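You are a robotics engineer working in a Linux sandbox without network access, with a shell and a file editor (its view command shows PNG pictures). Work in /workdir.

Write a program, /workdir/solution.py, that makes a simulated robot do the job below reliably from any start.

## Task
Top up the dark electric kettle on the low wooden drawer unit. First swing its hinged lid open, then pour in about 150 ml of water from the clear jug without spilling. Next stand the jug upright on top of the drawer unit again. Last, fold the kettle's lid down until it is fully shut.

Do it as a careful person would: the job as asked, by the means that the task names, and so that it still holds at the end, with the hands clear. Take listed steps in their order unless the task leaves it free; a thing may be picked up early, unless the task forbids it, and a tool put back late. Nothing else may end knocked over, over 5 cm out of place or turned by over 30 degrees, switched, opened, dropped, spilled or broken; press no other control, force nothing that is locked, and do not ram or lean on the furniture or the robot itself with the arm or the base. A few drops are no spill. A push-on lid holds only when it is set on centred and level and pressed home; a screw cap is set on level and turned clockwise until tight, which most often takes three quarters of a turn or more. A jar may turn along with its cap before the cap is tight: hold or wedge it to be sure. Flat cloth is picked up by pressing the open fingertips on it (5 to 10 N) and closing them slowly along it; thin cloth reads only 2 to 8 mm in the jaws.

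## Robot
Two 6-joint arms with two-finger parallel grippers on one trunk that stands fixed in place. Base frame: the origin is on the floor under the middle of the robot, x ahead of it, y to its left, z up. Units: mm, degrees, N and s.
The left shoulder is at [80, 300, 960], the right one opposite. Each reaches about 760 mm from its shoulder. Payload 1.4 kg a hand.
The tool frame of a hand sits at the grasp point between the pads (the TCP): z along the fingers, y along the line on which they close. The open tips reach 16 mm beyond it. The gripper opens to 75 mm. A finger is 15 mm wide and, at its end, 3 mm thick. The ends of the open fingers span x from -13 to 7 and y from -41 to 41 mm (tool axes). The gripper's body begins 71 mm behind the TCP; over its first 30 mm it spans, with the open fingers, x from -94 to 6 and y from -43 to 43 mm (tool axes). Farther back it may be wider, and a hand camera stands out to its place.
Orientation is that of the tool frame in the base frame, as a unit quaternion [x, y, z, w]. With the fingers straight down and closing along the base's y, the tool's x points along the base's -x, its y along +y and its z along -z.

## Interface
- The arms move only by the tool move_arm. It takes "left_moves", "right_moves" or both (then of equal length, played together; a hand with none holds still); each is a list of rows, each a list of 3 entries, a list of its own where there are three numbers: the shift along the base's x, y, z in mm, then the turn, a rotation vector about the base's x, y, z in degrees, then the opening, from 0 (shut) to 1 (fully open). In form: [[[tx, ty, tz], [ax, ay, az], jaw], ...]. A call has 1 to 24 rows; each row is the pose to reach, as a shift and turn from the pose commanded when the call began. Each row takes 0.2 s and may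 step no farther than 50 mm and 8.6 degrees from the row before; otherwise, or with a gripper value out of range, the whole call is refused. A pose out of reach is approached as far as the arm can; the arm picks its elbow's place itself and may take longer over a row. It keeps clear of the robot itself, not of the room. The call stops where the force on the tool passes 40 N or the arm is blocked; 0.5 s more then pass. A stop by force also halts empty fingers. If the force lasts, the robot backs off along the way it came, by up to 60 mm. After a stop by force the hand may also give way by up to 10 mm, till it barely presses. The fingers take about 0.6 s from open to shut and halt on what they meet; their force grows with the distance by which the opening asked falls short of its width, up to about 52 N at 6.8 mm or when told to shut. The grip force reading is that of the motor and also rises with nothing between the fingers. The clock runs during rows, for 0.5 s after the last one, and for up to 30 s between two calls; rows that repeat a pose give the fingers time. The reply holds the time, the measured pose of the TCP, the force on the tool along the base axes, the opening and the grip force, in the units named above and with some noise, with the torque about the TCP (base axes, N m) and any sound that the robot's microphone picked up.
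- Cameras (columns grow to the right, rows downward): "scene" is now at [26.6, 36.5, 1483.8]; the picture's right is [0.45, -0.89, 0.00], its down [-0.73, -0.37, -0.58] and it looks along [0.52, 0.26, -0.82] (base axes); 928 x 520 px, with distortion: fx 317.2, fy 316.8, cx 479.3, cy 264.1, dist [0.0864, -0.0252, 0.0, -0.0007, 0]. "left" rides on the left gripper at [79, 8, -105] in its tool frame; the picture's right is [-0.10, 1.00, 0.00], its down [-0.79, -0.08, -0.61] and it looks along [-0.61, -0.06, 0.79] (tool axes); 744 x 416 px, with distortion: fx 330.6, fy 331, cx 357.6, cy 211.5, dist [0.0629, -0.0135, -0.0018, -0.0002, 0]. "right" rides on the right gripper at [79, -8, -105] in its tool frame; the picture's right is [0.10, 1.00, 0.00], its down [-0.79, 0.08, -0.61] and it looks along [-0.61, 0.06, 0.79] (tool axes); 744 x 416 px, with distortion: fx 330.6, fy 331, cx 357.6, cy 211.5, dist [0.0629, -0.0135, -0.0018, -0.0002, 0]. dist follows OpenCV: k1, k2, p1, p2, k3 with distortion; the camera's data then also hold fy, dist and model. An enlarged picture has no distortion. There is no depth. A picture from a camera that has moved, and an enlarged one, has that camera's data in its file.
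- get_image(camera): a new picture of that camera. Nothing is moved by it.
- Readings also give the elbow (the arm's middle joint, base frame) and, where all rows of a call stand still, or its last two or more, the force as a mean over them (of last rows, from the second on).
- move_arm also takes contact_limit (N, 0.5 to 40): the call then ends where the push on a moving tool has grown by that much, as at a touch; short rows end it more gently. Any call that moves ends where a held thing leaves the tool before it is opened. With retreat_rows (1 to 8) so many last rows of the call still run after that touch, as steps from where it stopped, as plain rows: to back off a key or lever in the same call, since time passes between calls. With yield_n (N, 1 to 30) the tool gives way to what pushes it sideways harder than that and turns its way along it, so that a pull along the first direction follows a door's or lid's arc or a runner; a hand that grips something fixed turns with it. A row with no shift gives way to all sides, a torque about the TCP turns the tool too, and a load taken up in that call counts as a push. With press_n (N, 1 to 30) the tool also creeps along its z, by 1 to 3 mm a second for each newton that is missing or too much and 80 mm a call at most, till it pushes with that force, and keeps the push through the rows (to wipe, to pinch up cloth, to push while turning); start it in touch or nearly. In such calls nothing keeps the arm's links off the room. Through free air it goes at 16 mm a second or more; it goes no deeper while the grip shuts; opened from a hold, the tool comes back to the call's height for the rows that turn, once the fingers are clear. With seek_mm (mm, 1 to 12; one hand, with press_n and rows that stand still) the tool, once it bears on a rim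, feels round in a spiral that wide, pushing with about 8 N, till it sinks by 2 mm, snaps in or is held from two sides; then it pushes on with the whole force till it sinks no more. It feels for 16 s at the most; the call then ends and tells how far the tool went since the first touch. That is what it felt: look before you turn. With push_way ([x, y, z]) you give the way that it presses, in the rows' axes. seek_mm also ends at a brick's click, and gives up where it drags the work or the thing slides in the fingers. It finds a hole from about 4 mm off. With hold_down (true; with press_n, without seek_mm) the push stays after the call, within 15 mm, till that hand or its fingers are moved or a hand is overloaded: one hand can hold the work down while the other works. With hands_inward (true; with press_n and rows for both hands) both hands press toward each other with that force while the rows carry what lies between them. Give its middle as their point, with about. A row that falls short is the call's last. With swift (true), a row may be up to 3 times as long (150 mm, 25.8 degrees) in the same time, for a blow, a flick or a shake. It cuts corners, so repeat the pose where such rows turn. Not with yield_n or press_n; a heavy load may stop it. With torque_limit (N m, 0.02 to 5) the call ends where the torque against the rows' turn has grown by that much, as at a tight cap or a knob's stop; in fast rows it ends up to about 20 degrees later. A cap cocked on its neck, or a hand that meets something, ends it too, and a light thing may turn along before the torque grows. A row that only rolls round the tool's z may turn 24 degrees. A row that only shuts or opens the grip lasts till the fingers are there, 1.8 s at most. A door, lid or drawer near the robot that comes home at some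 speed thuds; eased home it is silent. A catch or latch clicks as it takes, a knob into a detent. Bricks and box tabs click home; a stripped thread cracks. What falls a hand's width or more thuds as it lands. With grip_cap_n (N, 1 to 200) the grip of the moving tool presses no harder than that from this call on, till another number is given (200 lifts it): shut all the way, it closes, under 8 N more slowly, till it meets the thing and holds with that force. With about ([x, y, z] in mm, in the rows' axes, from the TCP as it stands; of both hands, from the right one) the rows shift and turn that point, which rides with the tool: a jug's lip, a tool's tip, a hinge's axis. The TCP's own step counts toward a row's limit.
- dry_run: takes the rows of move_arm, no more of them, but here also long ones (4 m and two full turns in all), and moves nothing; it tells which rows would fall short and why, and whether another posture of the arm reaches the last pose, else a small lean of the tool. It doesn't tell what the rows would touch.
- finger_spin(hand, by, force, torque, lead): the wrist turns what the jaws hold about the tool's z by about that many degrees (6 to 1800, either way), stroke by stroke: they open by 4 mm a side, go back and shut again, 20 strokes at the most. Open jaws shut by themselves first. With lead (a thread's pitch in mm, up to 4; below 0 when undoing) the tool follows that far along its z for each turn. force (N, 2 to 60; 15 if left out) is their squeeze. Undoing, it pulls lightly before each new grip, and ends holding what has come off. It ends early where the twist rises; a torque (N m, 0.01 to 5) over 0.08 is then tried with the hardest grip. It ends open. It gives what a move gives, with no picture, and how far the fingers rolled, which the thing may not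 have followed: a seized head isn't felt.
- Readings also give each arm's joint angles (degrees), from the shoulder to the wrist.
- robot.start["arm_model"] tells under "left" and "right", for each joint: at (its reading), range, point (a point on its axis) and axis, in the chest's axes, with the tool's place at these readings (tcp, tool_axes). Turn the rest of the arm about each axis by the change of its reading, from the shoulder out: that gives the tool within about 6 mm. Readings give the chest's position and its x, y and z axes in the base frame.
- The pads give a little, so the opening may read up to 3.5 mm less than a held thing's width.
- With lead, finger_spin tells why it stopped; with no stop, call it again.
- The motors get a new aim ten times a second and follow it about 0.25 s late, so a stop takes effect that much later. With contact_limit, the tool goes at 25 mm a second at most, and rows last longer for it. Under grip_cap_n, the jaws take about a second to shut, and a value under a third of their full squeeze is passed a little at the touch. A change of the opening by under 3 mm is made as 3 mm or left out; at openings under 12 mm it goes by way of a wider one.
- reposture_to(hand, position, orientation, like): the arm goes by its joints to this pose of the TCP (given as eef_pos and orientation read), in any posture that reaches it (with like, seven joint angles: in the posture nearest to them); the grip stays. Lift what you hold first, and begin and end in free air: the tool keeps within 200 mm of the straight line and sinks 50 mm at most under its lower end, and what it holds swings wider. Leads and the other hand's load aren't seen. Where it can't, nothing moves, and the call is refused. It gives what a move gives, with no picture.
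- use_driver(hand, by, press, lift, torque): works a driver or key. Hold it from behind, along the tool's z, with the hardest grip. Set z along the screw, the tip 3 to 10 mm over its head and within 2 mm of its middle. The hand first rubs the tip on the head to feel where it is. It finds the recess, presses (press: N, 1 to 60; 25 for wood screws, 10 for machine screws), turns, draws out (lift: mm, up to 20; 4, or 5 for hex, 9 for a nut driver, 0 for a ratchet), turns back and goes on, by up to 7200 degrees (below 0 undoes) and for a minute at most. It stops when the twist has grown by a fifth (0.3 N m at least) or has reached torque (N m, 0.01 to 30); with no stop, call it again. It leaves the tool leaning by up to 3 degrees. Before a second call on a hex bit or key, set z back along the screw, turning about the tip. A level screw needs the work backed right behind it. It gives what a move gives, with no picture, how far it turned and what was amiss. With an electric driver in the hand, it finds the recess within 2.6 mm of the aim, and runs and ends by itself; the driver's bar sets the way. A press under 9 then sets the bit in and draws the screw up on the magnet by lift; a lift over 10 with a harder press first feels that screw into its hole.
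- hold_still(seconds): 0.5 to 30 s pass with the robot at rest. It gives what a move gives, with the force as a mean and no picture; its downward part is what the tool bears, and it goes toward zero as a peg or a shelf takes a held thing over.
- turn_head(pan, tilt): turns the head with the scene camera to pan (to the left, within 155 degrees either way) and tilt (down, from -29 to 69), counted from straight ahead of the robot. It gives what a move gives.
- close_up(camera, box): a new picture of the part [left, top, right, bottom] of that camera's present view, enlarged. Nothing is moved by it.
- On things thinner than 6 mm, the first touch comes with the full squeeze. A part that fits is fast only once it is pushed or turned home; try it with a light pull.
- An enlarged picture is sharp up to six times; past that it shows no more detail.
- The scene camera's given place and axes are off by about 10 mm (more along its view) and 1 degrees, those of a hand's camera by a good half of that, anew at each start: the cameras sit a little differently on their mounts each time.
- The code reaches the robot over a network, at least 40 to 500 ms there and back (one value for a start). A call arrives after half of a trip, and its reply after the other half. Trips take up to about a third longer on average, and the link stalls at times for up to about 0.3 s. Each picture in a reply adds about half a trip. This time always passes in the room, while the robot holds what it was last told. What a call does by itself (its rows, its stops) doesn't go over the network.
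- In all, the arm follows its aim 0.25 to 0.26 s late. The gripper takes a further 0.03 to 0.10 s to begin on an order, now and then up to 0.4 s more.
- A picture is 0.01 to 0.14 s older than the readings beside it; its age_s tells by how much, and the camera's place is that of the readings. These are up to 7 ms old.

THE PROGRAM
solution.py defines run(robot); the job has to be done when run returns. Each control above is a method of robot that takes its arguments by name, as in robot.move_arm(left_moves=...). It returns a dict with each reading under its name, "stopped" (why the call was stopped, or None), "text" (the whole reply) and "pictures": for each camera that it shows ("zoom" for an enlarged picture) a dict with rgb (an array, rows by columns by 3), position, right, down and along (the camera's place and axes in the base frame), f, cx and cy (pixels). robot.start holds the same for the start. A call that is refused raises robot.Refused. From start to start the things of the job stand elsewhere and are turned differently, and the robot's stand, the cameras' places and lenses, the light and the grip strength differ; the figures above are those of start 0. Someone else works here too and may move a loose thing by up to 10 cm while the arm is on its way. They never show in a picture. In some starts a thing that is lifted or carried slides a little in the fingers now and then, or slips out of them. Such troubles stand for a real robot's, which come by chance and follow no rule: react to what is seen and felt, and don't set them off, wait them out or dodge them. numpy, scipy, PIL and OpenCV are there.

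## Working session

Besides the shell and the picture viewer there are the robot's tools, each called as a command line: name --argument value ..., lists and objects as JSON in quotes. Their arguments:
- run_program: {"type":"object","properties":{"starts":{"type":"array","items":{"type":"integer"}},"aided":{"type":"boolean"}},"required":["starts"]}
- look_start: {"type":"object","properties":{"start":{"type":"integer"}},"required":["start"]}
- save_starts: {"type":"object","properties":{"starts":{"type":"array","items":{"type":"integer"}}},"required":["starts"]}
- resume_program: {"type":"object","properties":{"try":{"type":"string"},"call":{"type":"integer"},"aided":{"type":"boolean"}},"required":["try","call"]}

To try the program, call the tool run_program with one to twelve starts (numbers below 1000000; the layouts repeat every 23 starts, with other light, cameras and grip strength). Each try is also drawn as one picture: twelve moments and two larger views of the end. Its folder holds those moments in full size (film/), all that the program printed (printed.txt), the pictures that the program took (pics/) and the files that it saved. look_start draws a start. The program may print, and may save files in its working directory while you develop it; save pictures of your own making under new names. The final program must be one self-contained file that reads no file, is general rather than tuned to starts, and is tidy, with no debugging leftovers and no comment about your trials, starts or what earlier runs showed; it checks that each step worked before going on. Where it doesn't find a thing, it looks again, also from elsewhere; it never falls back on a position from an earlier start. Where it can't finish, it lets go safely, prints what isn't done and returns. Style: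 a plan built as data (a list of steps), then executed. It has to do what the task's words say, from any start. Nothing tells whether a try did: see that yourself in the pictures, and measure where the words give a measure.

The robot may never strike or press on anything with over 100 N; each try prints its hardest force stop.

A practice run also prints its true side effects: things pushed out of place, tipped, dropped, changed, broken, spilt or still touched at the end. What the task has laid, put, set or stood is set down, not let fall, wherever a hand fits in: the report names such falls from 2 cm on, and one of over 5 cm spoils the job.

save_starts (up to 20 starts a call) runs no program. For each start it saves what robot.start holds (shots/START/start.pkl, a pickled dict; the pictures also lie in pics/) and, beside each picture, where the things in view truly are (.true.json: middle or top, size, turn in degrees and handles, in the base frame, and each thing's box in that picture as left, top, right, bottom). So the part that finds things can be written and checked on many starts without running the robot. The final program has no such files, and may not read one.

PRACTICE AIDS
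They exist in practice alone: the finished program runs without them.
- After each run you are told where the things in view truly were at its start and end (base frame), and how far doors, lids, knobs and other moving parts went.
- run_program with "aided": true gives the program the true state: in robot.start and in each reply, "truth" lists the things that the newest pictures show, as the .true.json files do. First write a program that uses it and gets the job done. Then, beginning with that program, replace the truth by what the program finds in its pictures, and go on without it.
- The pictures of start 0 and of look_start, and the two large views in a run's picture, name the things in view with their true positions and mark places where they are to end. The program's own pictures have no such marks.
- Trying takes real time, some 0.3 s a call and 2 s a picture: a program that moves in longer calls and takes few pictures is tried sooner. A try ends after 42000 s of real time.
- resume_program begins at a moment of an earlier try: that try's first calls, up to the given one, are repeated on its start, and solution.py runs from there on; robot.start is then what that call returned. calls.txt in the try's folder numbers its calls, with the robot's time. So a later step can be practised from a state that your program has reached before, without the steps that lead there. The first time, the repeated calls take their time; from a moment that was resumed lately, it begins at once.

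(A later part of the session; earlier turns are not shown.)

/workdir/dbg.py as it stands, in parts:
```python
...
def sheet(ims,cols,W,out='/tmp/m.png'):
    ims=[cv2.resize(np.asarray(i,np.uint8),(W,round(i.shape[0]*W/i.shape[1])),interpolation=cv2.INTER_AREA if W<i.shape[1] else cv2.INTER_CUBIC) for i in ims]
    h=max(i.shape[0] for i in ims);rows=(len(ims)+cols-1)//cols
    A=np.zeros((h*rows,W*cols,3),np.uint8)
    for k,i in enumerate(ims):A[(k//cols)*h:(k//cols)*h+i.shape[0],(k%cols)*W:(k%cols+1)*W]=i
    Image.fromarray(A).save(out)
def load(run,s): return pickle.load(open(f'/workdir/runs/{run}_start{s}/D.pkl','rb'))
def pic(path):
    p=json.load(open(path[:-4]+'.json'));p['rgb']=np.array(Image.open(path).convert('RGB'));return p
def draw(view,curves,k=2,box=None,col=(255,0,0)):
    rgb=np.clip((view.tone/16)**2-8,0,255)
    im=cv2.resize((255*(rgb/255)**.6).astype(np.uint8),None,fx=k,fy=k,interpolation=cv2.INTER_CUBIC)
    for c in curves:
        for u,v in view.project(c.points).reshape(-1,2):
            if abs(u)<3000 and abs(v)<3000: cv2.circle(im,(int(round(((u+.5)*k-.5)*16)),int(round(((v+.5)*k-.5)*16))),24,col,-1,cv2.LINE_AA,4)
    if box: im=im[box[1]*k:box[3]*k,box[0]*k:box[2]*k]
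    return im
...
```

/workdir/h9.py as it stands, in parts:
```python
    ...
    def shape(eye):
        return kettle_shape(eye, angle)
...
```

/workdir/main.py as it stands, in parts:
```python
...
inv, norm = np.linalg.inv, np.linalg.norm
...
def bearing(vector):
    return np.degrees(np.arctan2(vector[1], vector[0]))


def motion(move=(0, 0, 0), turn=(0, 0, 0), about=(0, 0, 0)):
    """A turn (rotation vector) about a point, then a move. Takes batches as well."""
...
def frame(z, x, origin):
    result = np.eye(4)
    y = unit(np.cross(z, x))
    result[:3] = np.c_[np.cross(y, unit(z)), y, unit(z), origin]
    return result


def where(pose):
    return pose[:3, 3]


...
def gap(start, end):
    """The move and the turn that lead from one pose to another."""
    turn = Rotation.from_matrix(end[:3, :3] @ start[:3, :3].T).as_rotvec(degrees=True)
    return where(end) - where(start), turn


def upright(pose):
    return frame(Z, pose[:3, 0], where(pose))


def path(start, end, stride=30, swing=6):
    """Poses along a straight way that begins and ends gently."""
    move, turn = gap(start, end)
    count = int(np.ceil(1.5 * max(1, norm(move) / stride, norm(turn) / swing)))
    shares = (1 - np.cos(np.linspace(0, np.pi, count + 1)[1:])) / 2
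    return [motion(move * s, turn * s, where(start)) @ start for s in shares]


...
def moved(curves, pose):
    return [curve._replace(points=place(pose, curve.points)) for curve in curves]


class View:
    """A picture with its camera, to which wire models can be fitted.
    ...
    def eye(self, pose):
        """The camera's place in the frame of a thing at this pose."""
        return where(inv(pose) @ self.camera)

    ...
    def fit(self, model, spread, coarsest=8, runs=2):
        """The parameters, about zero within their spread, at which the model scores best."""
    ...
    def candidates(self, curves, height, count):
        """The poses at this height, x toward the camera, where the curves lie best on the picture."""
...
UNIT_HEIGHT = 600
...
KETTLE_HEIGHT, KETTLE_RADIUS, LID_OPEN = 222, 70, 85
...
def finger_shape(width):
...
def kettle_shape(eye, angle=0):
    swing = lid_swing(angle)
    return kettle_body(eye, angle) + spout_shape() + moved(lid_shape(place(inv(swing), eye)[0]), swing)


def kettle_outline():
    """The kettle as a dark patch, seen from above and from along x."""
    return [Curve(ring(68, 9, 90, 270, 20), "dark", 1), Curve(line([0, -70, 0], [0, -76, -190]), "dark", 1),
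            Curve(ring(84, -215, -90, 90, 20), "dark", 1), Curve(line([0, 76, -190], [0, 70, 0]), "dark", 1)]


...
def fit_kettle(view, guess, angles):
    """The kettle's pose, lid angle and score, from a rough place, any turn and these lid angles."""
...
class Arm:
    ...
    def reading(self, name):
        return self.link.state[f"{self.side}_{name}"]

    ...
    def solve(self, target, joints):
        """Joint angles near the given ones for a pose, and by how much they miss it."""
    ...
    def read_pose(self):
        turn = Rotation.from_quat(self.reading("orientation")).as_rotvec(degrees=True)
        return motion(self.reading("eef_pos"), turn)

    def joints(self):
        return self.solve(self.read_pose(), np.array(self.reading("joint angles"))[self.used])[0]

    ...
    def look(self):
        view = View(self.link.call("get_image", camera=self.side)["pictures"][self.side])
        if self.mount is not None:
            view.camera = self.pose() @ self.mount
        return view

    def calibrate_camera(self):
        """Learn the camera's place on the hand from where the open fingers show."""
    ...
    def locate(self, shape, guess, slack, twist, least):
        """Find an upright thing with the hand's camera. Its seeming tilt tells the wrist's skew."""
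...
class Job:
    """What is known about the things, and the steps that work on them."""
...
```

```bash
cd /workdir; cat dbg.py; cat n7.py; cat dev.py; cat runs/039_start122/calls.txt | cut -c1-200 | head -100
```

```text
import pickle,sys,json,glob,numpy as np,cv2,time
from PIL import Image
import main as M
from main import *
np.set_printoptions(precision=1,suppress=True,linewidth=200)
def sheet(ims,cols,W,out='/tmp/m.png'):
    ims=[cv2.resize(np.asarray(i,np.uint8),(W,round(i.shape[0]*W/i.shape[1])),interpolation=cv2.INTER_AREA if W<i.shape[1] else cv2.INTER_CUBIC) for i in ims]
    h=max(i.shape[0] for i in ims);rows=(len(ims)+cols-1)//cols
    A=np.zeros((h*rows,W*cols,3),np.uint8)
    for k,i in enumerate(ims):A[(k//cols)*h:(k//cols)*h+i.shape[0],(k%cols)*W:(k%cols+1)*W]=i
    Image.fromarray(A).save(out)
def load(run,s): return pickle.load(open(f'/workdir/runs/{run}_start{s}/D.pkl','rb'))
def pic(path):
    p=json.load(open(path[:-4]+'.json'));p['rgb']=np.array(Image.open(path).convert('RGB'));return p
def draw(view,curves,k=2,box=None,col=(255,0,0)):
    rgb=np.clip((view.tone/16)**2-8,0,255)
    im=cv2.resize((255*(rgb/255)**.6).astype(np.uint8),None,fx=k,fy=k,interpolation=cv2.INTER_CUBIC)
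    for c in curves:
        for u,v in view.project(c.points).reshape(-1,2):
            if abs(u)<3000 and abs(v)<3000: cv2.circle(im,(int(round(((u+.5)*k-.5)*16)),int(round(((v+.5)*k-.5)*16))),24,col,-1,cv2.LINE_AA,4)
    if box: im=im[box[1]*k:box[3]*k,box[0]*k:box[2]*k]
    return im
def looks(run,s):
    L=pickle.load(open(f'/workdir/runs/{run}_start{s}/looks.pkl','rb'))
    fs=sorted(f for f in glob.glob(f'/workdir/runs/{run}_start{s}/pics/*.png') if ('left' in f or 'right' in f) and '/000_' not in f)
    assert len(fs)>=len(L),(len(fs),len(L))
    for l,f in zip(L,fs): l['file']=f
    return {l['n']:l for l in L}
def lview(l):
    v=View(pic(l['file']));v.camera=l['camera'].copy();return v
from dbg import *
def fk(v,lid,span):
    axis=np.arange(-span,span,.6);sh=np.array(list(product(axis,[0],axis)))
    m=v.score(moved(knob_face(),lid@motion(sh)),2);print('  knob',m.max().round(2),sh[m.argmax()]);return lid@motion(sh[m.argmax()])
def fine(v,lid):
    face=KNOB-Y*KNOB_HALF[1];ray=unit(face-v.eye(lid))
    def pose(p): return lid@motion(p[...,:1]*X+p[...,1:2]*ray+p[...,2:3]*Z,p[...,3:]*Y,face)
    p,sc=v.fit(lambda p:moved(knob_face(),pose(p)),np.array([1,12,1,3]),2)
    return p,sc,pose(p)
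l=looks('036',103)[13];given=View(pic(l['file'])).camera
corr=inv(given)@l['camera'];print('mount corr',where(corr))
d='runs/035_start103/pics/'
ims=[];off=np.zeros(3)
for z,a,b in ((3,15,18),(36,44,46),(62,70,72)):
    K,ang,sc=fit_kettle(View(pic(d+'%03d_zoom.png'%z)),l['kettle'],0);K=upright(K)
    v=View(pic(d+'%03d_right.png'%a));v.camera=v.camera@corr
    lid=fk(v,motion(off)@K@lid_swing(ang),45)
    knob=place(lid,KNOB)[0];seen,sc=v.fit_pose(lid_shape,lid,7,1.5,knob,4);print('  lidfit',sc,place(inv(lid)@seen,KNOB)[0]-KNOB,gap(lid,seen)[1])
    ims.append(draw(v,moved(lid_shape(v.eye(seen)),seen),3,(150,0,450,130)))
    lid=motion(place(seen,KNOB)[0]-knob,Z*TOWARD_ARM,knob)@lid
    v=View(pic(d+'%03d_right.png'%b));v.camera=v.camera@corr
    lid=fk(v,lid,18);print('  fine',fine(v,lid)[:2],'eye',v.eye(lid),'knob',place(lid,KNOB))
    ims.append(draw(v,moved(lid_shape(v.eye(lid)),lid),3,(150,0,450,130)))
sheet(ims,2,700)


# ------------------------------------------------------------------ DEV LOGGING
import pickle as _pk, sys as _sys, os as _os
np.set_printoptions(precision=1, suppress=True, linewidth=200)
_T={};_LOG=[];_OUT=open('log.txt','w');_J=[None];_N=[0];_STEP=['']
def _p(*a): print(*a,file=_OUT,flush=True)
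def _f(v): return ' '.join('%.1f'%x for x in np.ravel(v))
def tilt_of(pose): return np.degrees(np.arccos(np.clip(pose[2, 2], -1, 1)))
def _truth():
    if not _T: return ''
    l,k,j=_T.get('kettle lid'),_T.get('electric kettle'),_T.get('water jug');s=''
    if l: s+=' lid %.1f'%l['now']
    if k: s+=' K %s t%s y%s'%(_f(k['centre']),k['tilt'],k['yaw'])
    if j: s+=' J %s t%s y%s'%(_f(j['centre']),j['tilt'],j['yaw'])
    return s
_call=Link.call
def _call2(self,control,**a):
    r=_call(self,control,**a);_N[0]+=1
    for t in r.get('truth') or []: _T[t['name']]=t
    if control in('move_arm','hold_still'):
        side='right' if 'right_moves' in a else 'left'
        extra=[x for x in r['text'].split('\n') if 'out of reach' in x or not x.startswith(('left','right','chest','head ','clock'))]
        j=_J[0]
        if j is not None and j.held is not None:
            P=j.left.pose()@j.held;extra.append('  est J %s t%.1f'%(_f(place(P,-60*Z)),tilt_of(P)))
        _p('   #%d t%.1f %s n%d P %s F %s w%.1f |%s'%(_N[0],r['clock'],side[0],len(a.get(side+'_moves',[])),_f(r[side+'_eef_pos']),_f(r[side+'_force']),r[side+'_width'],_truth()),*extra)
    return r
Link.call=_call2
_look=Arm.look
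def _look2(self):
    v=_look(self);j=_J[0]
    _LOG.append(dict(n=_N[0],step=_STEP[0],side=self.side,camera=v.camera.copy(),tool=self.pose(),read=self.read_pose(),skew=self.skew.copy(),T=dict(_T),held=None if j.held is None else j.held.copy(),width=self.reading('width'),volume=j.volume,kettle=j.kettle,offset=self.offset.copy(),clock=self.link.state['clock'],q=self.joints()))
    _pk.dump(_LOG,open('looks.pkl','wb'));_p('   look #%d %s'%(_N[0],self.side))
    return v
Arm.look=_look2
_fp=View.fit_pose
def _fp2(self,shape,guess,slack,twist,pivot=None,coarsest=8,runs=2):
    P,sc=_fp(self,shape,guess,slack,twist,pivot,coarsest,runs)
    if coarsest>2: _p('   fit %s sc %.2f move %s turn %s'%(shape.__name__,sc,*map(_f,gap(guess,P))))
    return P,sc
View.fit_pose=_fp2
def _wrap(fn):
    def g(job,*a):
        _J[0]=job;_STEP[0]=fn.__name__;_p('>>',fn.__name__,'#%d'%_N[0])
        try: r=fn(job,*a)
        except Trouble as e: _p('!!',e);raise
        _p('<<',fn.__name__,r,'lid',None if job.lid_angle is None else '%.1f'%job.lid_angle,'V',None if job.volume is None else '%.1f'%job.volume,'offL',_f(job.left.offset),'offR',_f(job.right.offset),'skew',_f(job.left.skew[3:]),'|',_truth())
        return r
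    return g
PLAN=[Stage(s.goal,_wrap(s.reached),[_wrap(x) for x in s.steps]) for s in PLAN]
Job.clear_hands=_wrap(Job.clear_hands)

_rw=read_water
def read_water(*a):
    r=_rw(*a);_p('   water %.1f sc %.2f'%r,a[3:]);return r
_fk=Job.find_knob
def _fk2(self,lid,span):
    v,l=_fk(self,lid,span);_p('   knob sc %.2f shift'%v.score(moved(knob_face(),l),2)[0],_f(where(inv(lid)@l)));return v,l
Job.find_knob=_fk2

_sj=Job.see_jug_in_hand
_vf=View.fit
_SC=[0]
def _vf2(self,*a,**k):
    r=_vf(self,*a,**k);_SC[0]=r[1];return r
View.fit=_vf2
def _sj2(self):
    try: return _sj(self)
    finally: _p('   fit held_jug_shape sc %.2f slide %s'%(_SC[0],_f(self.slide[:5])))
Job.see_jug_in_hand=_sj2

_rt=Arm.route
def _rt2(self,target,*a):
    r=_rt(self,target,*a);c=path(self.pose(),target,*a)
    dev=max(norm(where(p)-where(q)) for p,q in zip(r,c))
    if dev>.01: _p('   by joints',self.side,'end miss %.1f'%norm(where(r[-1])-where(target)))
    return r
Arm.route=_rt2
_fkk=fit_kettle
def fit_kettle(*a):
    r=_fkk(*a);_p('   kettle angle %.1f merit %.2f yaw %.1f'%(r[1],r[2],bearing(r[0][:3,0])));return r
_rk=range_knob
def range_knob(v,lid):
    r=_rk(v,lid);_p('   range',_f(where(inv(lid)@r)),'q',_f(_J[0].right.joints()),'bias',_f(_J[0].right.bias));return r
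1 1.4 s turn_head
2 1.8 s get_image
3 2.5 s close_up
4 12.0 s move_arm
5 13.5 s move_arm
6 13.8 s get_image
7 14.5 s get_image
8 21.1 s move_arm
9 22.7 s move_arm
10 24.1 s turn_head
11 24.3 s get_image
12 25.1 s close_up
13 33.1 s move_arm
14 33.5 s get_image
15 36.3 s move_arm
16 36.6 s get_image
17 41.8 s move_arm
18 42.1 s get_image
19 42.8 s get_image
20 45.3 s move_arm
21 46.5 s move_arm
22 46.8 s get_image
23 49.3 s move_arm
24 51.2 s move_arm
25 53.6 s move_arm
26 55.2 s move_arm
27 56.5 s move_arm
28 57.7 s move_arm
29 58.9 s move_arm
30 60.6 s move_arm
31 61.8 s move_arm
32 63.8 s move_arm
33 66.2 s move_arm
34 70.3 s move_arm
35 72.4 s move_arm
36 74.8 s move_arm
37 77.0 s move_arm
38 82.3 s move_arm
39 83.6 s turn_head
40 83.9 s get_image
41 84.6 s close_up
42 93.8 s move_arm
43 95.4 s move_arm
44 95.7 s get_image
45 102.1 s move_arm
46 103.4 s turn_head
47 103.7 s get_image
48 104.4 s close_up
49 113.8 s move_arm
50 115.2 s move_arm
51 115.6 s get_image
52 122.0 s move_arm
53 123.4 s turn_head
54 123.7 s get_image
55 124.5 s close_up
56 134.3 s move_arm
57 135.8 s move_arm
58 136.1 s get_image
59 142.5 s move_arm
60 143.9 s turn_head
61 144.2 s get_image
62 144.9 s close_up
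63 154.8 s move_arm
64 156.2 s move_arm
65 156.6 s get_image
66 163.0 s move_arm
67 164.3 s turn_head
68 164.7 s get_image
69 165.4 s close_up
```

View /workdir/runs/039_start122/film.png

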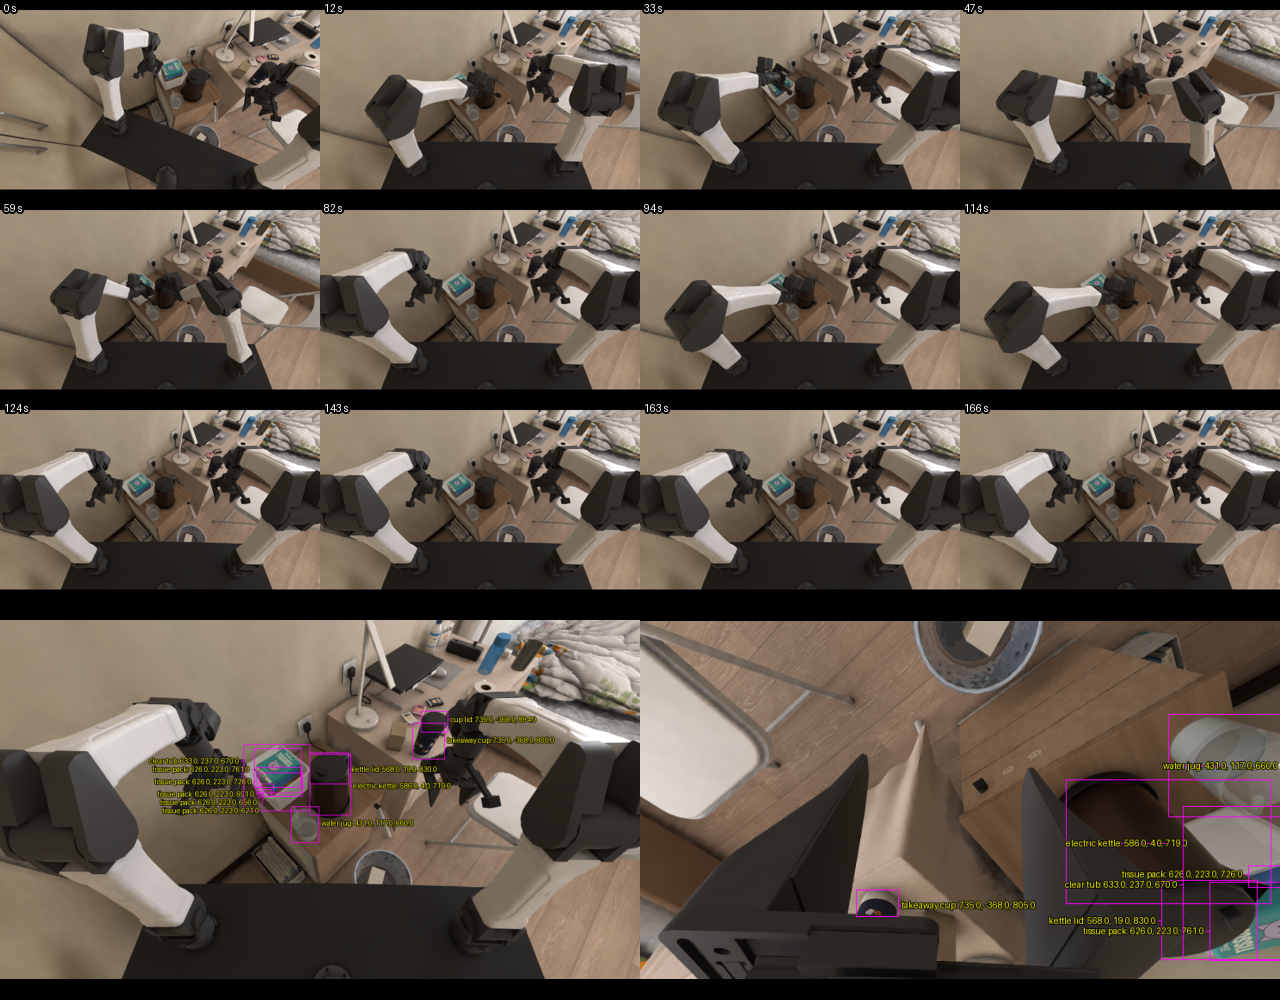

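```bash
cd /workdir; cat > p1.py <<'E'
from dbg import *
d='runs/039_start122/pics/'
ims=[]
for n in ('007','008','017','019','055','064','073','082'):
    v=View(pic(d+n+'_left.png'));ims.append(draw(v,[],1))
sheet(ims,2,744)
E
python p1.py
```

```text
(no output)
```

View /tmp/m.png

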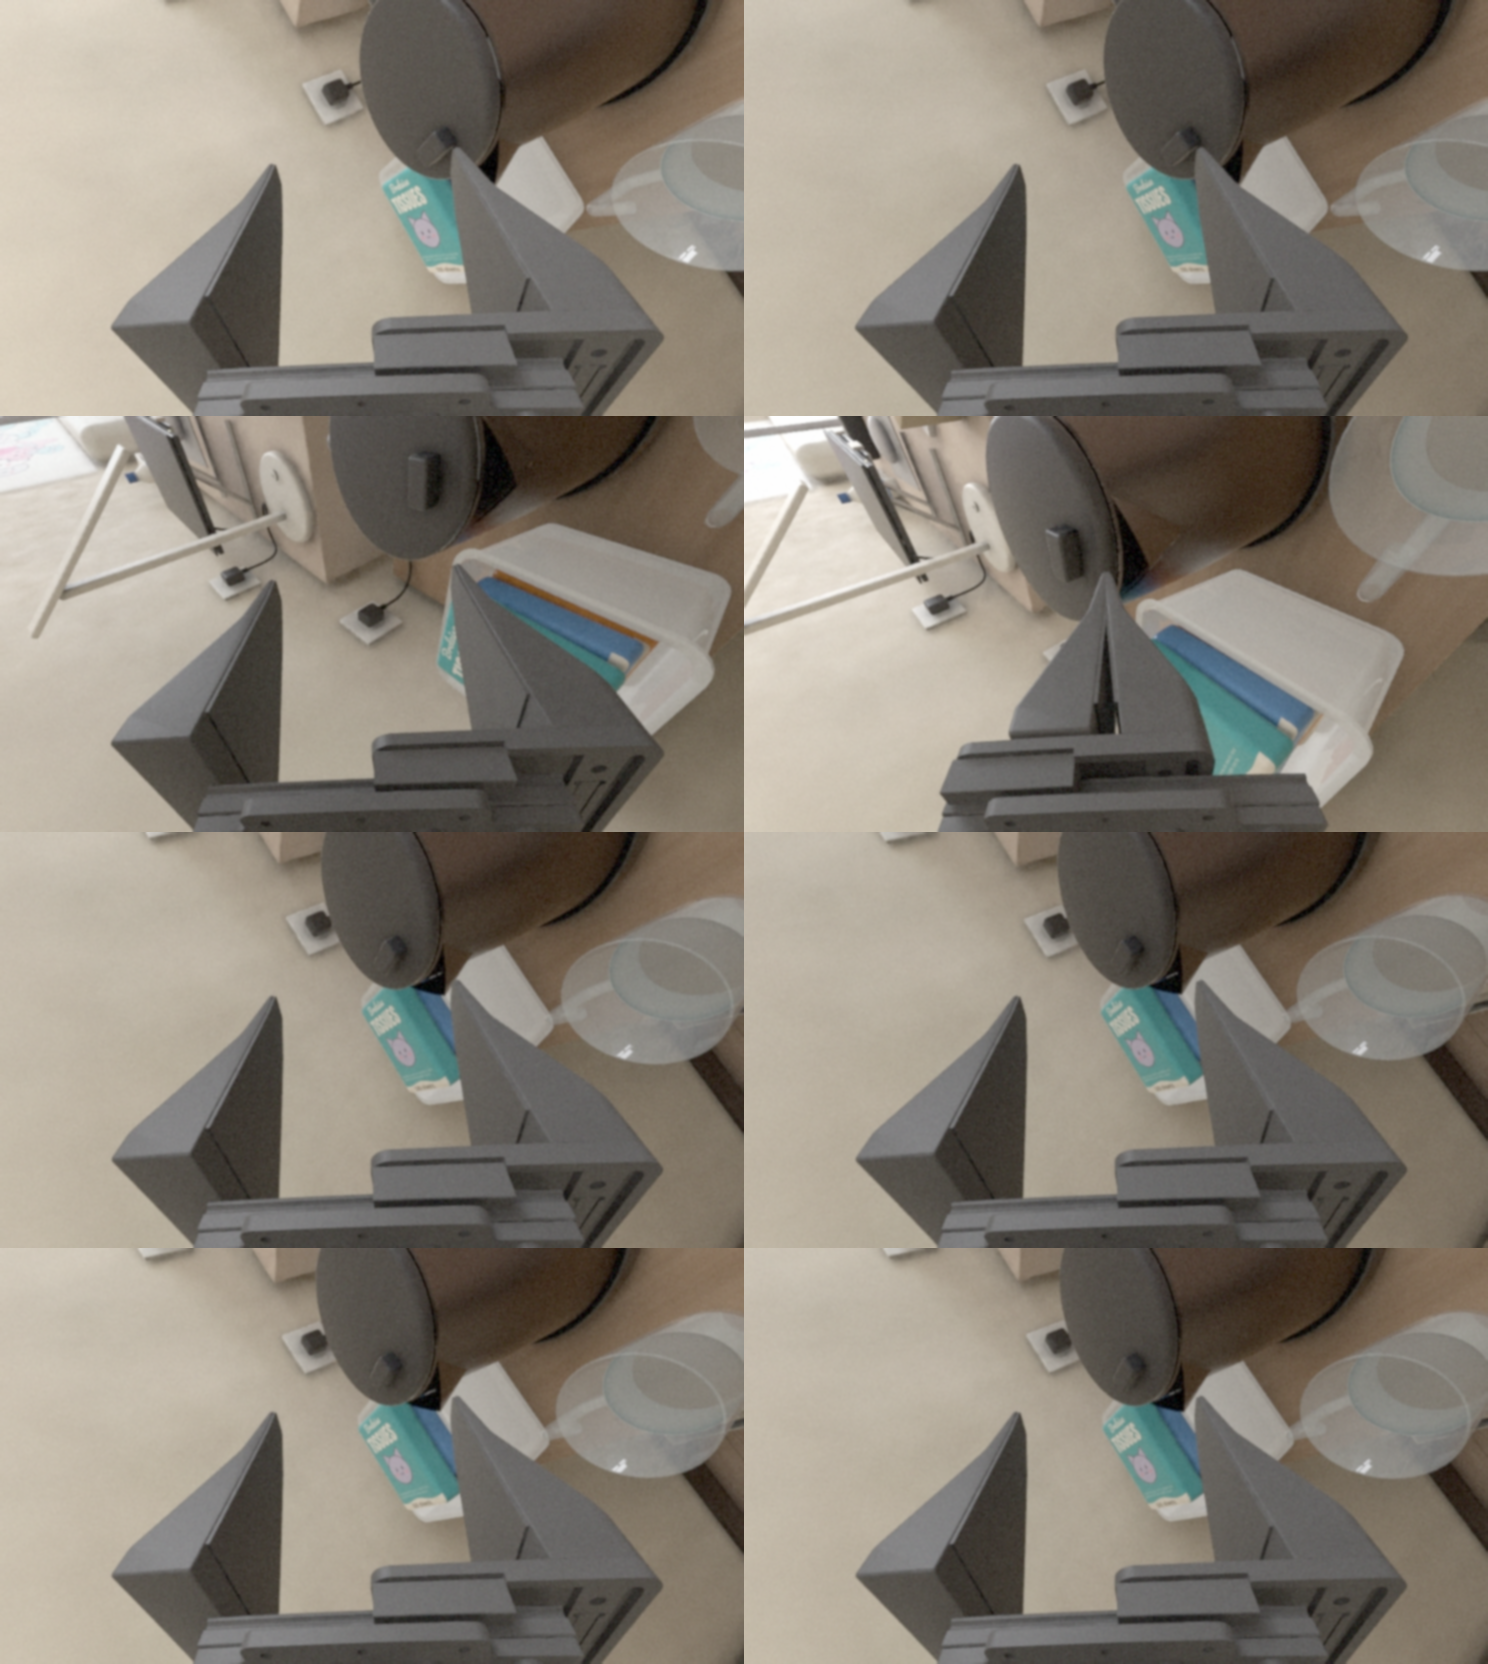

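```bash
cd /workdir; cat h11.py; cat h1.py | head -30; cat > p2.py <<'E'
from dbg import *
d='runs/039_start122/pics/'
ims=[]
for a,z in ((2,3),(13,14),(50,51),(59,60)):
    sv=View(pic(d+'%03d_scene.png'%a));v=View(pic(d+'%03d_zoom.png'%z))
    g=next(sv.candidates(kettle_outline(), UNIT_HEIGHT + KETTLE_HEIGHT, 3))
    fits=[fit_kettle(v,g,an) for an in ([0],[LID_OPEN],range(45,81,5))]
    for K,an,sc in fits: print(z,where(g),where(K),'yaw %.1f ang %.1f sc %.2f'%(bearing(K[:3,0]),an,sc))
    K,an,sc=max(fits,key=lambda f:f[2])
    ims.append(draw(v,moved(kettle_shape(v.eye(K),an),K),1,(230,50,700,480)))
    ims.append(draw(v,[],1,(230,50,700,480)))
sheet(ims,4,470)
E
python p2.py
```

```text
from h1 import *
from multiprocessing import Pool
def one(a):
    d,s,z=a
    sv=View(pic(s));v=View(pic(z[0]));g=next(sv.candidates(kettle_outline(),822,3));o=[]
    for ang in ([0],[85],range(45,81,5)):
        K,A,sc=fit_kettle(v,g,ang);o.append((A,bearing(K[:3,0]),sc,where(K)))
    return d,s,o
if __name__=='__main__':
    cv2.setNumThreads(1)
    W=[(d,s,z) for d,s,z in head_pics(35) if 1100<json.load(open(z[0][:-4]+'.json'))['f']<1400 and d[-3:] in('100','101','102','103','107','111') and d[5:8]=='035']
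    R=Pool(2).map(one,W);last=None
    for d,s,(a,b,c) in R:
        b=max(b,c,key=lambda x:x[2])
        if d!=last: print('\n'+d[5:8],d[14:],end=' ');last=d
        w,l=(a,b) if a[2]>b[2] else (b,a)
        print('%.0f y%.0f z%.0f %02.0f:%02.0f'%(w[0],-w[1],w[3][2]-800,100*w[2],100*l[2]),end=' | ')
from dbg import *
import re,os
def head_pics(minrun=26):
    """yields (dir, kind, scene file, [zoom files])"""
    for d in sorted(glob.glob('runs/0[23]*_start*')):
        if int(d[5:8])<minrun: continue
        fs=sorted(glob.glob(d+'/pics/*.png'));cur=None
        for f in fs+['x_scene.png']:
            if '000_' in f: continue
            if f.endswith('scene.png'):
                if cur and cur[1]: yield d,cur[0],cur[1]
                cur=(f,[])
            elif f.endswith('zoom.png') and cur: cur[1].append(f)
if __name__=='__main__':
    for d,s,z in head_pics(33):
        print(d,s[-13:],[round(json.load(open(f[:-4]+'.json'))['f']) for f in z])
3 [604.   4. 822.] [603.    7.  832.5] yaw 7.6 ang -0.4 sc 0.38
3 [604.   4. 822.] [590.6   6.4 851.9] yaw -39.6 ang 85.0 sc 0.25
3 [604.   4. 822.] [590.9   6.2 851.7] yaw -19.1 ang 59.5 sc 0.33
14 [604.   4. 822.] [603.3   7.  832. ] yaw -39.6 ang 0.5 sc 0.38
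14 [604.   4. 822.] [590.4   6.3 852. ] yaw -179.6 ang 87.0 sc 0.27
14 [604.   4. 822.] [591.3   6.2 851.3] yaw -19.0 ang 59.8 sc 0.33
51 [604.   8. 822.] [602.8   7.2 832. ] yaw 8.5 ang -0.2 sc 0.38
51 [604.   8. 822.] [589.3   6.1 852.5] yaw -179.0 ang 88.0 sc 0.28
51 [604.   8. 822.] [588.7   5.9 853.6] yaw -18.9 ang 59.8 sc 0.33
60 [604.   8. 822.] [602.2   6.9 832.7] yaw 7.2 ang -0.2 sc 0.39
60 [604.   8. 822.] [589.7   6.2 852.2] yaw -179.0 ang 86.5 sc 0.27
60 [604.   8. 822.] [590.1   6.1 852.2] yaw -19.5 ang 59.0 sc 0.33
```

View /tmp/m.png

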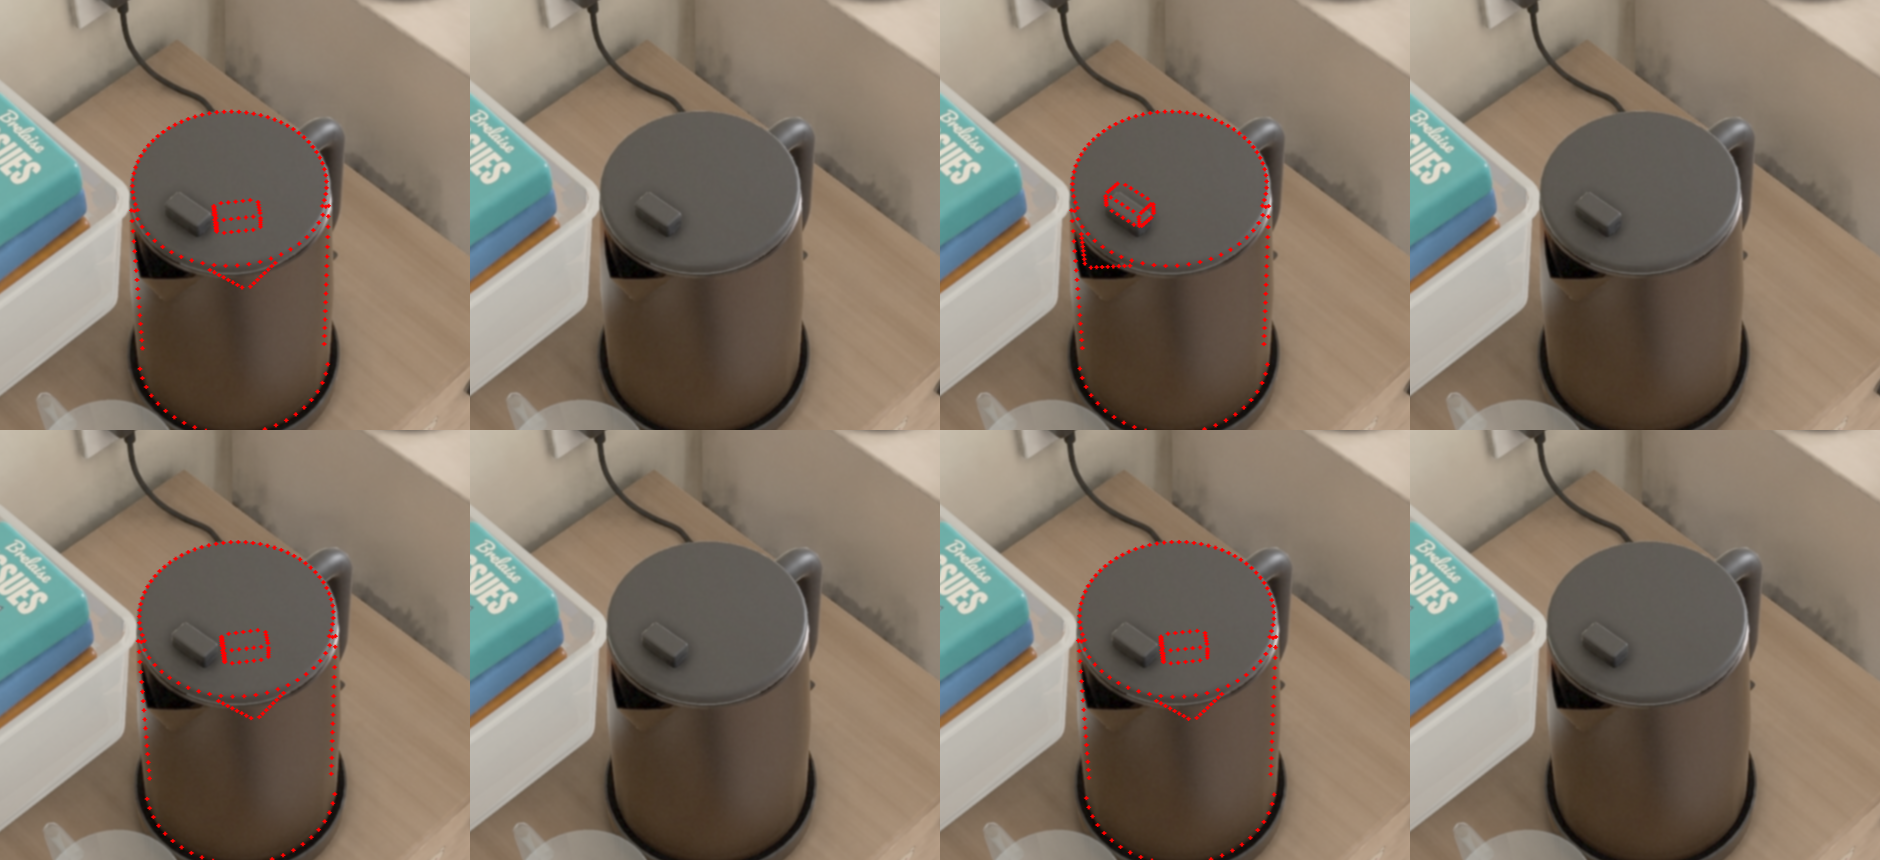

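save_starts --starts '[112,113,114,115,116,117,118,119,120,121,122,123]'

```text
shots/112: start.pkl, pics/000_scene.true.json, pics/000_right.true.json, pics/000_left.true.json
shots/113: start.pkl, pics/000_scene.true.json, pics/000_right.true.json, pics/000_left.true.json
shots/114: start.pkl, pics/000_scene.true.json, pics/000_right.true.json, pics/000_left.true.json
shots/115: start.pkl, pics/000_scene.true.json, pics/000_right.true.json, pics/000_left.true.json
shots/116: start.pkl, pics/000_scene.true.json, pics/000_right.true.json, pics/000_left.true.json
shots/117: start.pkl, pics/000_scene.true.json, pics/000_right.true.json, pics/000_left.true.json
shots/118: start.pkl, pics/000_scene.true.json, pics/000_right.true.json, pics/000_left.true.json
shots/119: start.pkl, pics/000_scene.true.json, pics/000_right.true.json, pics/000_left.true.json
shots/120: start.pkl, pics/000_scene.true.json, pics/000_right.true.json, pics/000_left.true.json
shots/121: start.pkl, pics/000_scene.true.json, pics/000_right.true.json, pics/000_left.true.json
shots/122: start.pkl, pics/000_scene.true.json, pics/000_right.true.json, pics/000_left.true.json
shots/123: start.pkl, pics/000_scene.true.json, pics/000_right.true.json, pics/000_left.true.json
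```

```bash
cd /workdir; cat > rp.py <<'E'
"""offline replay helper: a fake robot that shows recorded hand pictures"""
from dbg import *
class Fake:
    class Refused(Exception): pass
    def __init__(s,n,d):
        s.start=pickle.load(open(f'shots/{n}/start.pkl','rb'));s.d=d;s.next=None
    def get_image(s,camera):
        return dict(text='',stopped=None,pictures={camera:s.next})
def campose(p): return frame(np.array(p['along']),p['right'],p['position'])
def setup(n,run):
    r=Fake(n,f'runs/{run}_start{n}/pics/');j=M.Job(r)
    for a in j.link.arms: a.nominal=inv(a.read_pose())@campose(r.start['pictures'][a.side])
    return r,j
def show(r,j,side,k):
    a=getattr(j,side);p=pic(r.d+'%03d_%s.png'%(k,side));r.next=p
    T=campose(p)@inv(a.nominal);q=a.joints()
    for P in path(a.read_pose(),T): q,miss=a.solve(P,q)
    st=j.link.state;st[side+'_eef_pos']=where(T);st[side+'_orientation']=Rotation.from_matrix(T[:3,:3]).as_quat()
    Q=np.array(st[side+'_joint angles'],float);Q[a.used]=q;st[side+'_joint angles']=Q
    return a
E
cat > p3.py <<'E'
from rp import *
r,j=setup(122,'039');d=r.d
sv=View(pic(d+'013_scene.png'));v=View(pic(d+'014_zoom.png'))
g=next(sv.candidates(kettle_outline(),822,3));K=upright(fit_kettle(v,g,[0])[0])
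L=show(r,j,'left',7);L.calibrate_camera()
_fp=View.fit_pose;ims=[]
def fp(self,shape,guess,slack,twist,pivot=None,coarsest=8,runs=2):
    P,sc=_fp(self,shape,guess,slack,twist,pivot,coarsest,runs)
    if coarsest>2: print('fit',sc,gap(guess,P));ims.append(draw(self,moved(shape(self.eye(P)),P),1))
    return P,sc
View.fit_pose=fp
for K0 in (K,motion([590,6,852]-where(K))@K,motion([590,6,822]-where(K))@K):
    L.skew[:]=0
    show(r,j,'left',17);k=L.locate(kettle_shape,K0,14,2.5,.1);print(where(k),L.skew)
    show(r,j,'left',19);k=L.locate(kettle_shape,k,4,.7,.1);print(where(k),L.skew)
sheet(ims,2,744)
E
python p3.py
```

```text
fit 0.34907614813009 (array([-49.9,  11.2, -10.6]), array([-0.6,  2. , -0.7]))
[564.7  21.8 825.3] [ 0.   0.   0.  -1.6  1.2 -0.4]
fit 0.4010372526726373 (array([ 0.3, -0.2, -0.4]), array([-0.1,  0.2,  0.2]))
[565.2  21.5 825.3] [ 0.   0.   0.  -1.8  1.2 -0.6]
fit 0.3387173326808383 (array([-41.2,  12.3, -27.2]), array([ 0.7,  2.4, -3.1]))
[570.2  21.6 835.6] [ 0.   0.   0.  -3.2  2.2  2.2]
fit 0.39075895588465787 (array([ 2.9,  1.1, -3.8]), array([-0.9, -0.5,  0.5]))
[569.4  23.8 826.8] [ 0.   0.   0.  -2.2  2.3  1.4]
fit 0.34977478013244223 (array([-36.9,  12.2,  -0.4]), array([-0.7,  2.1, -0.9]))
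[565.6  22.6 825.8] [ 0.   0.   0.  -1.8  1.5 -0.3]
fit 0.4001356775788668 (array([ 0.1, -0.4, -0.6]), array([ 0.1, -0. ,  0.1]))
[565.2  21.4 825.5] [ 0.   0.   0.  -1.8  1.3 -0.3]
```

View /tmp/m.png

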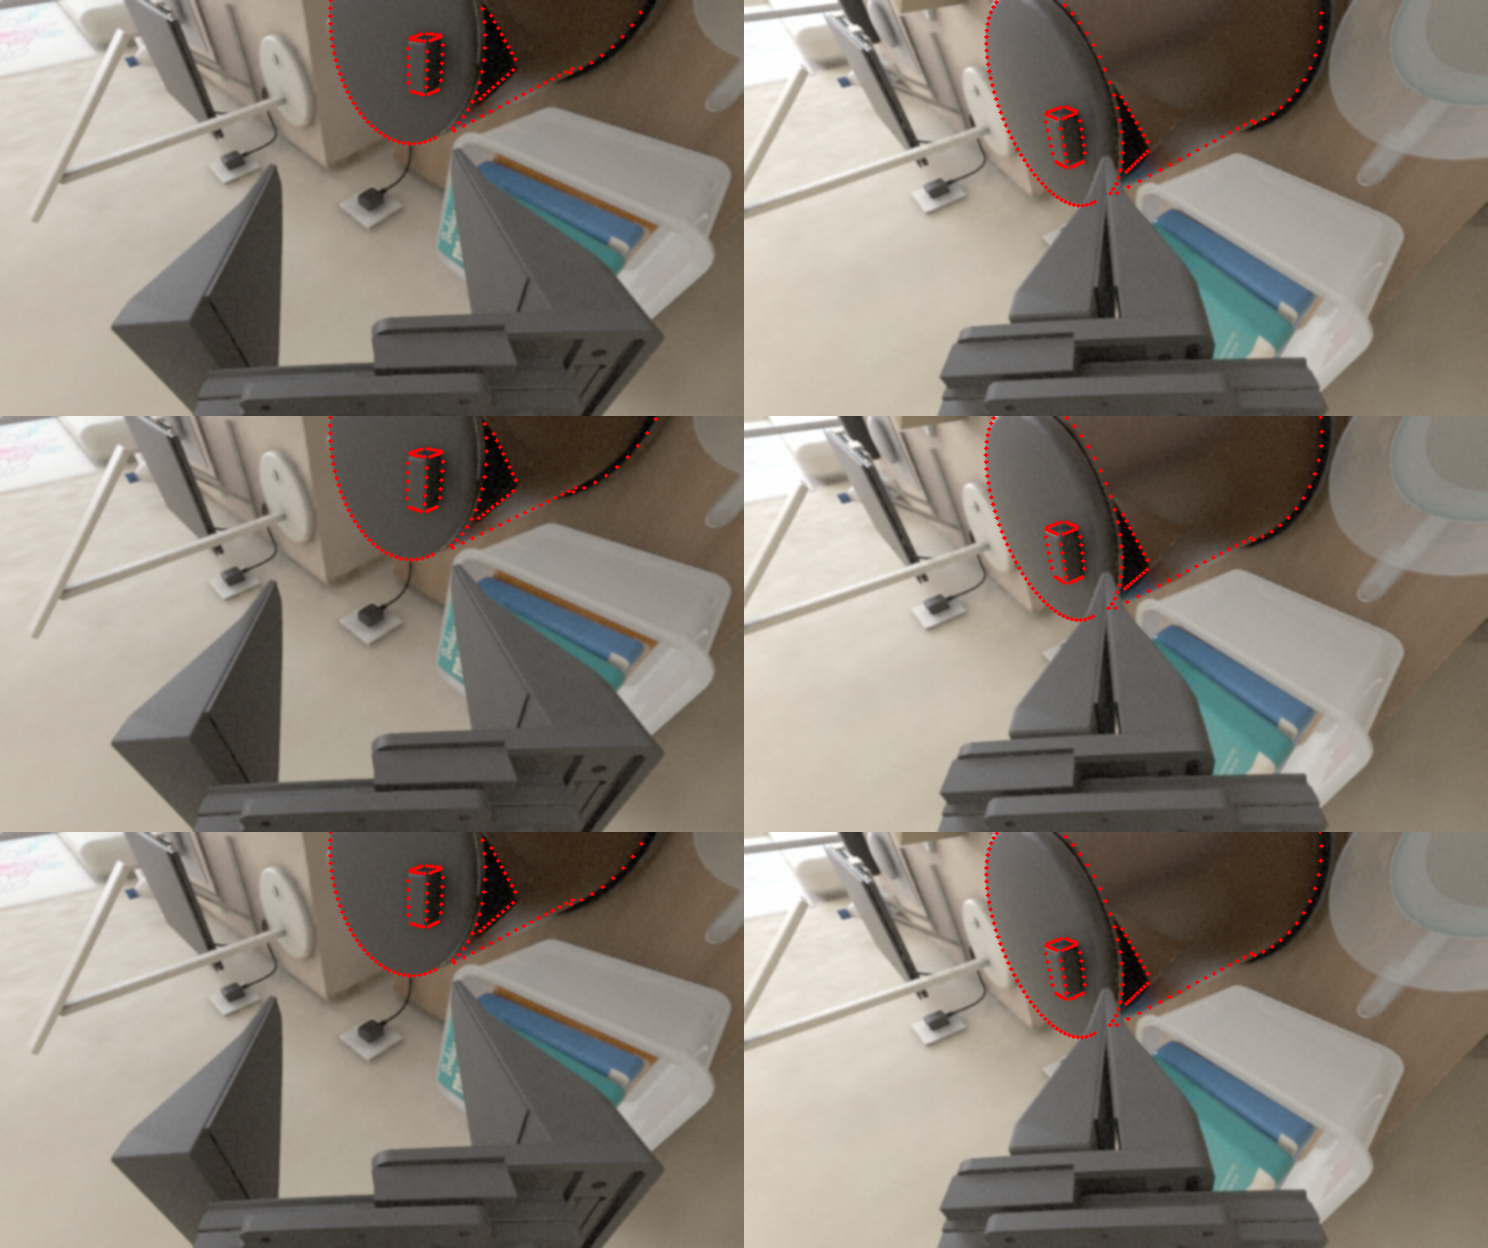

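```bash
cd /workdir; cat > p4.py <<'E'
from rp import *
r,j=setup(122,'039');d=r.d;ims=[]
for k in (0,7,8,17,55,64):
    L=show(r,j,'left',k);L.mount=None
    view=L.look();view.camera=inv(L.read_pose())@view.camera
    curves=finger_shape(L.reading('width'))
    e,sc=view.fit(lambda p:moved(curves,motion(p)),np.full(3,6),runs=4);print(k,e,sc)
    ims.append(draw(view,moved(curves,motion(e)),2,(190,120,560,330)))
sheet(ims,2,740)
E
python p4.py; ls runs/039_start122/film
```

```text
0 [7.5 4.1 2. ] 0.3588533572145851
7 [ 3.2  0.3 14.9] 0.43055804457103247
8 [ 3.2  0.3 15. ] 0.43153342444934195
17 [7.6 3.1 5.9] 0.5892482151387625
55 [7.3 3.  6.6] 0.5780566827875787
64 [7.3 3.  6.9] 0.6551891357361622
00_0s.png
01_12s.png
02_33s.png
03_47s.png
04_59s.png
05_82s.png
06_94s.png
07_114s.png
08_124s.png
09_143s.png
10_163s.png
11_166s.png
```

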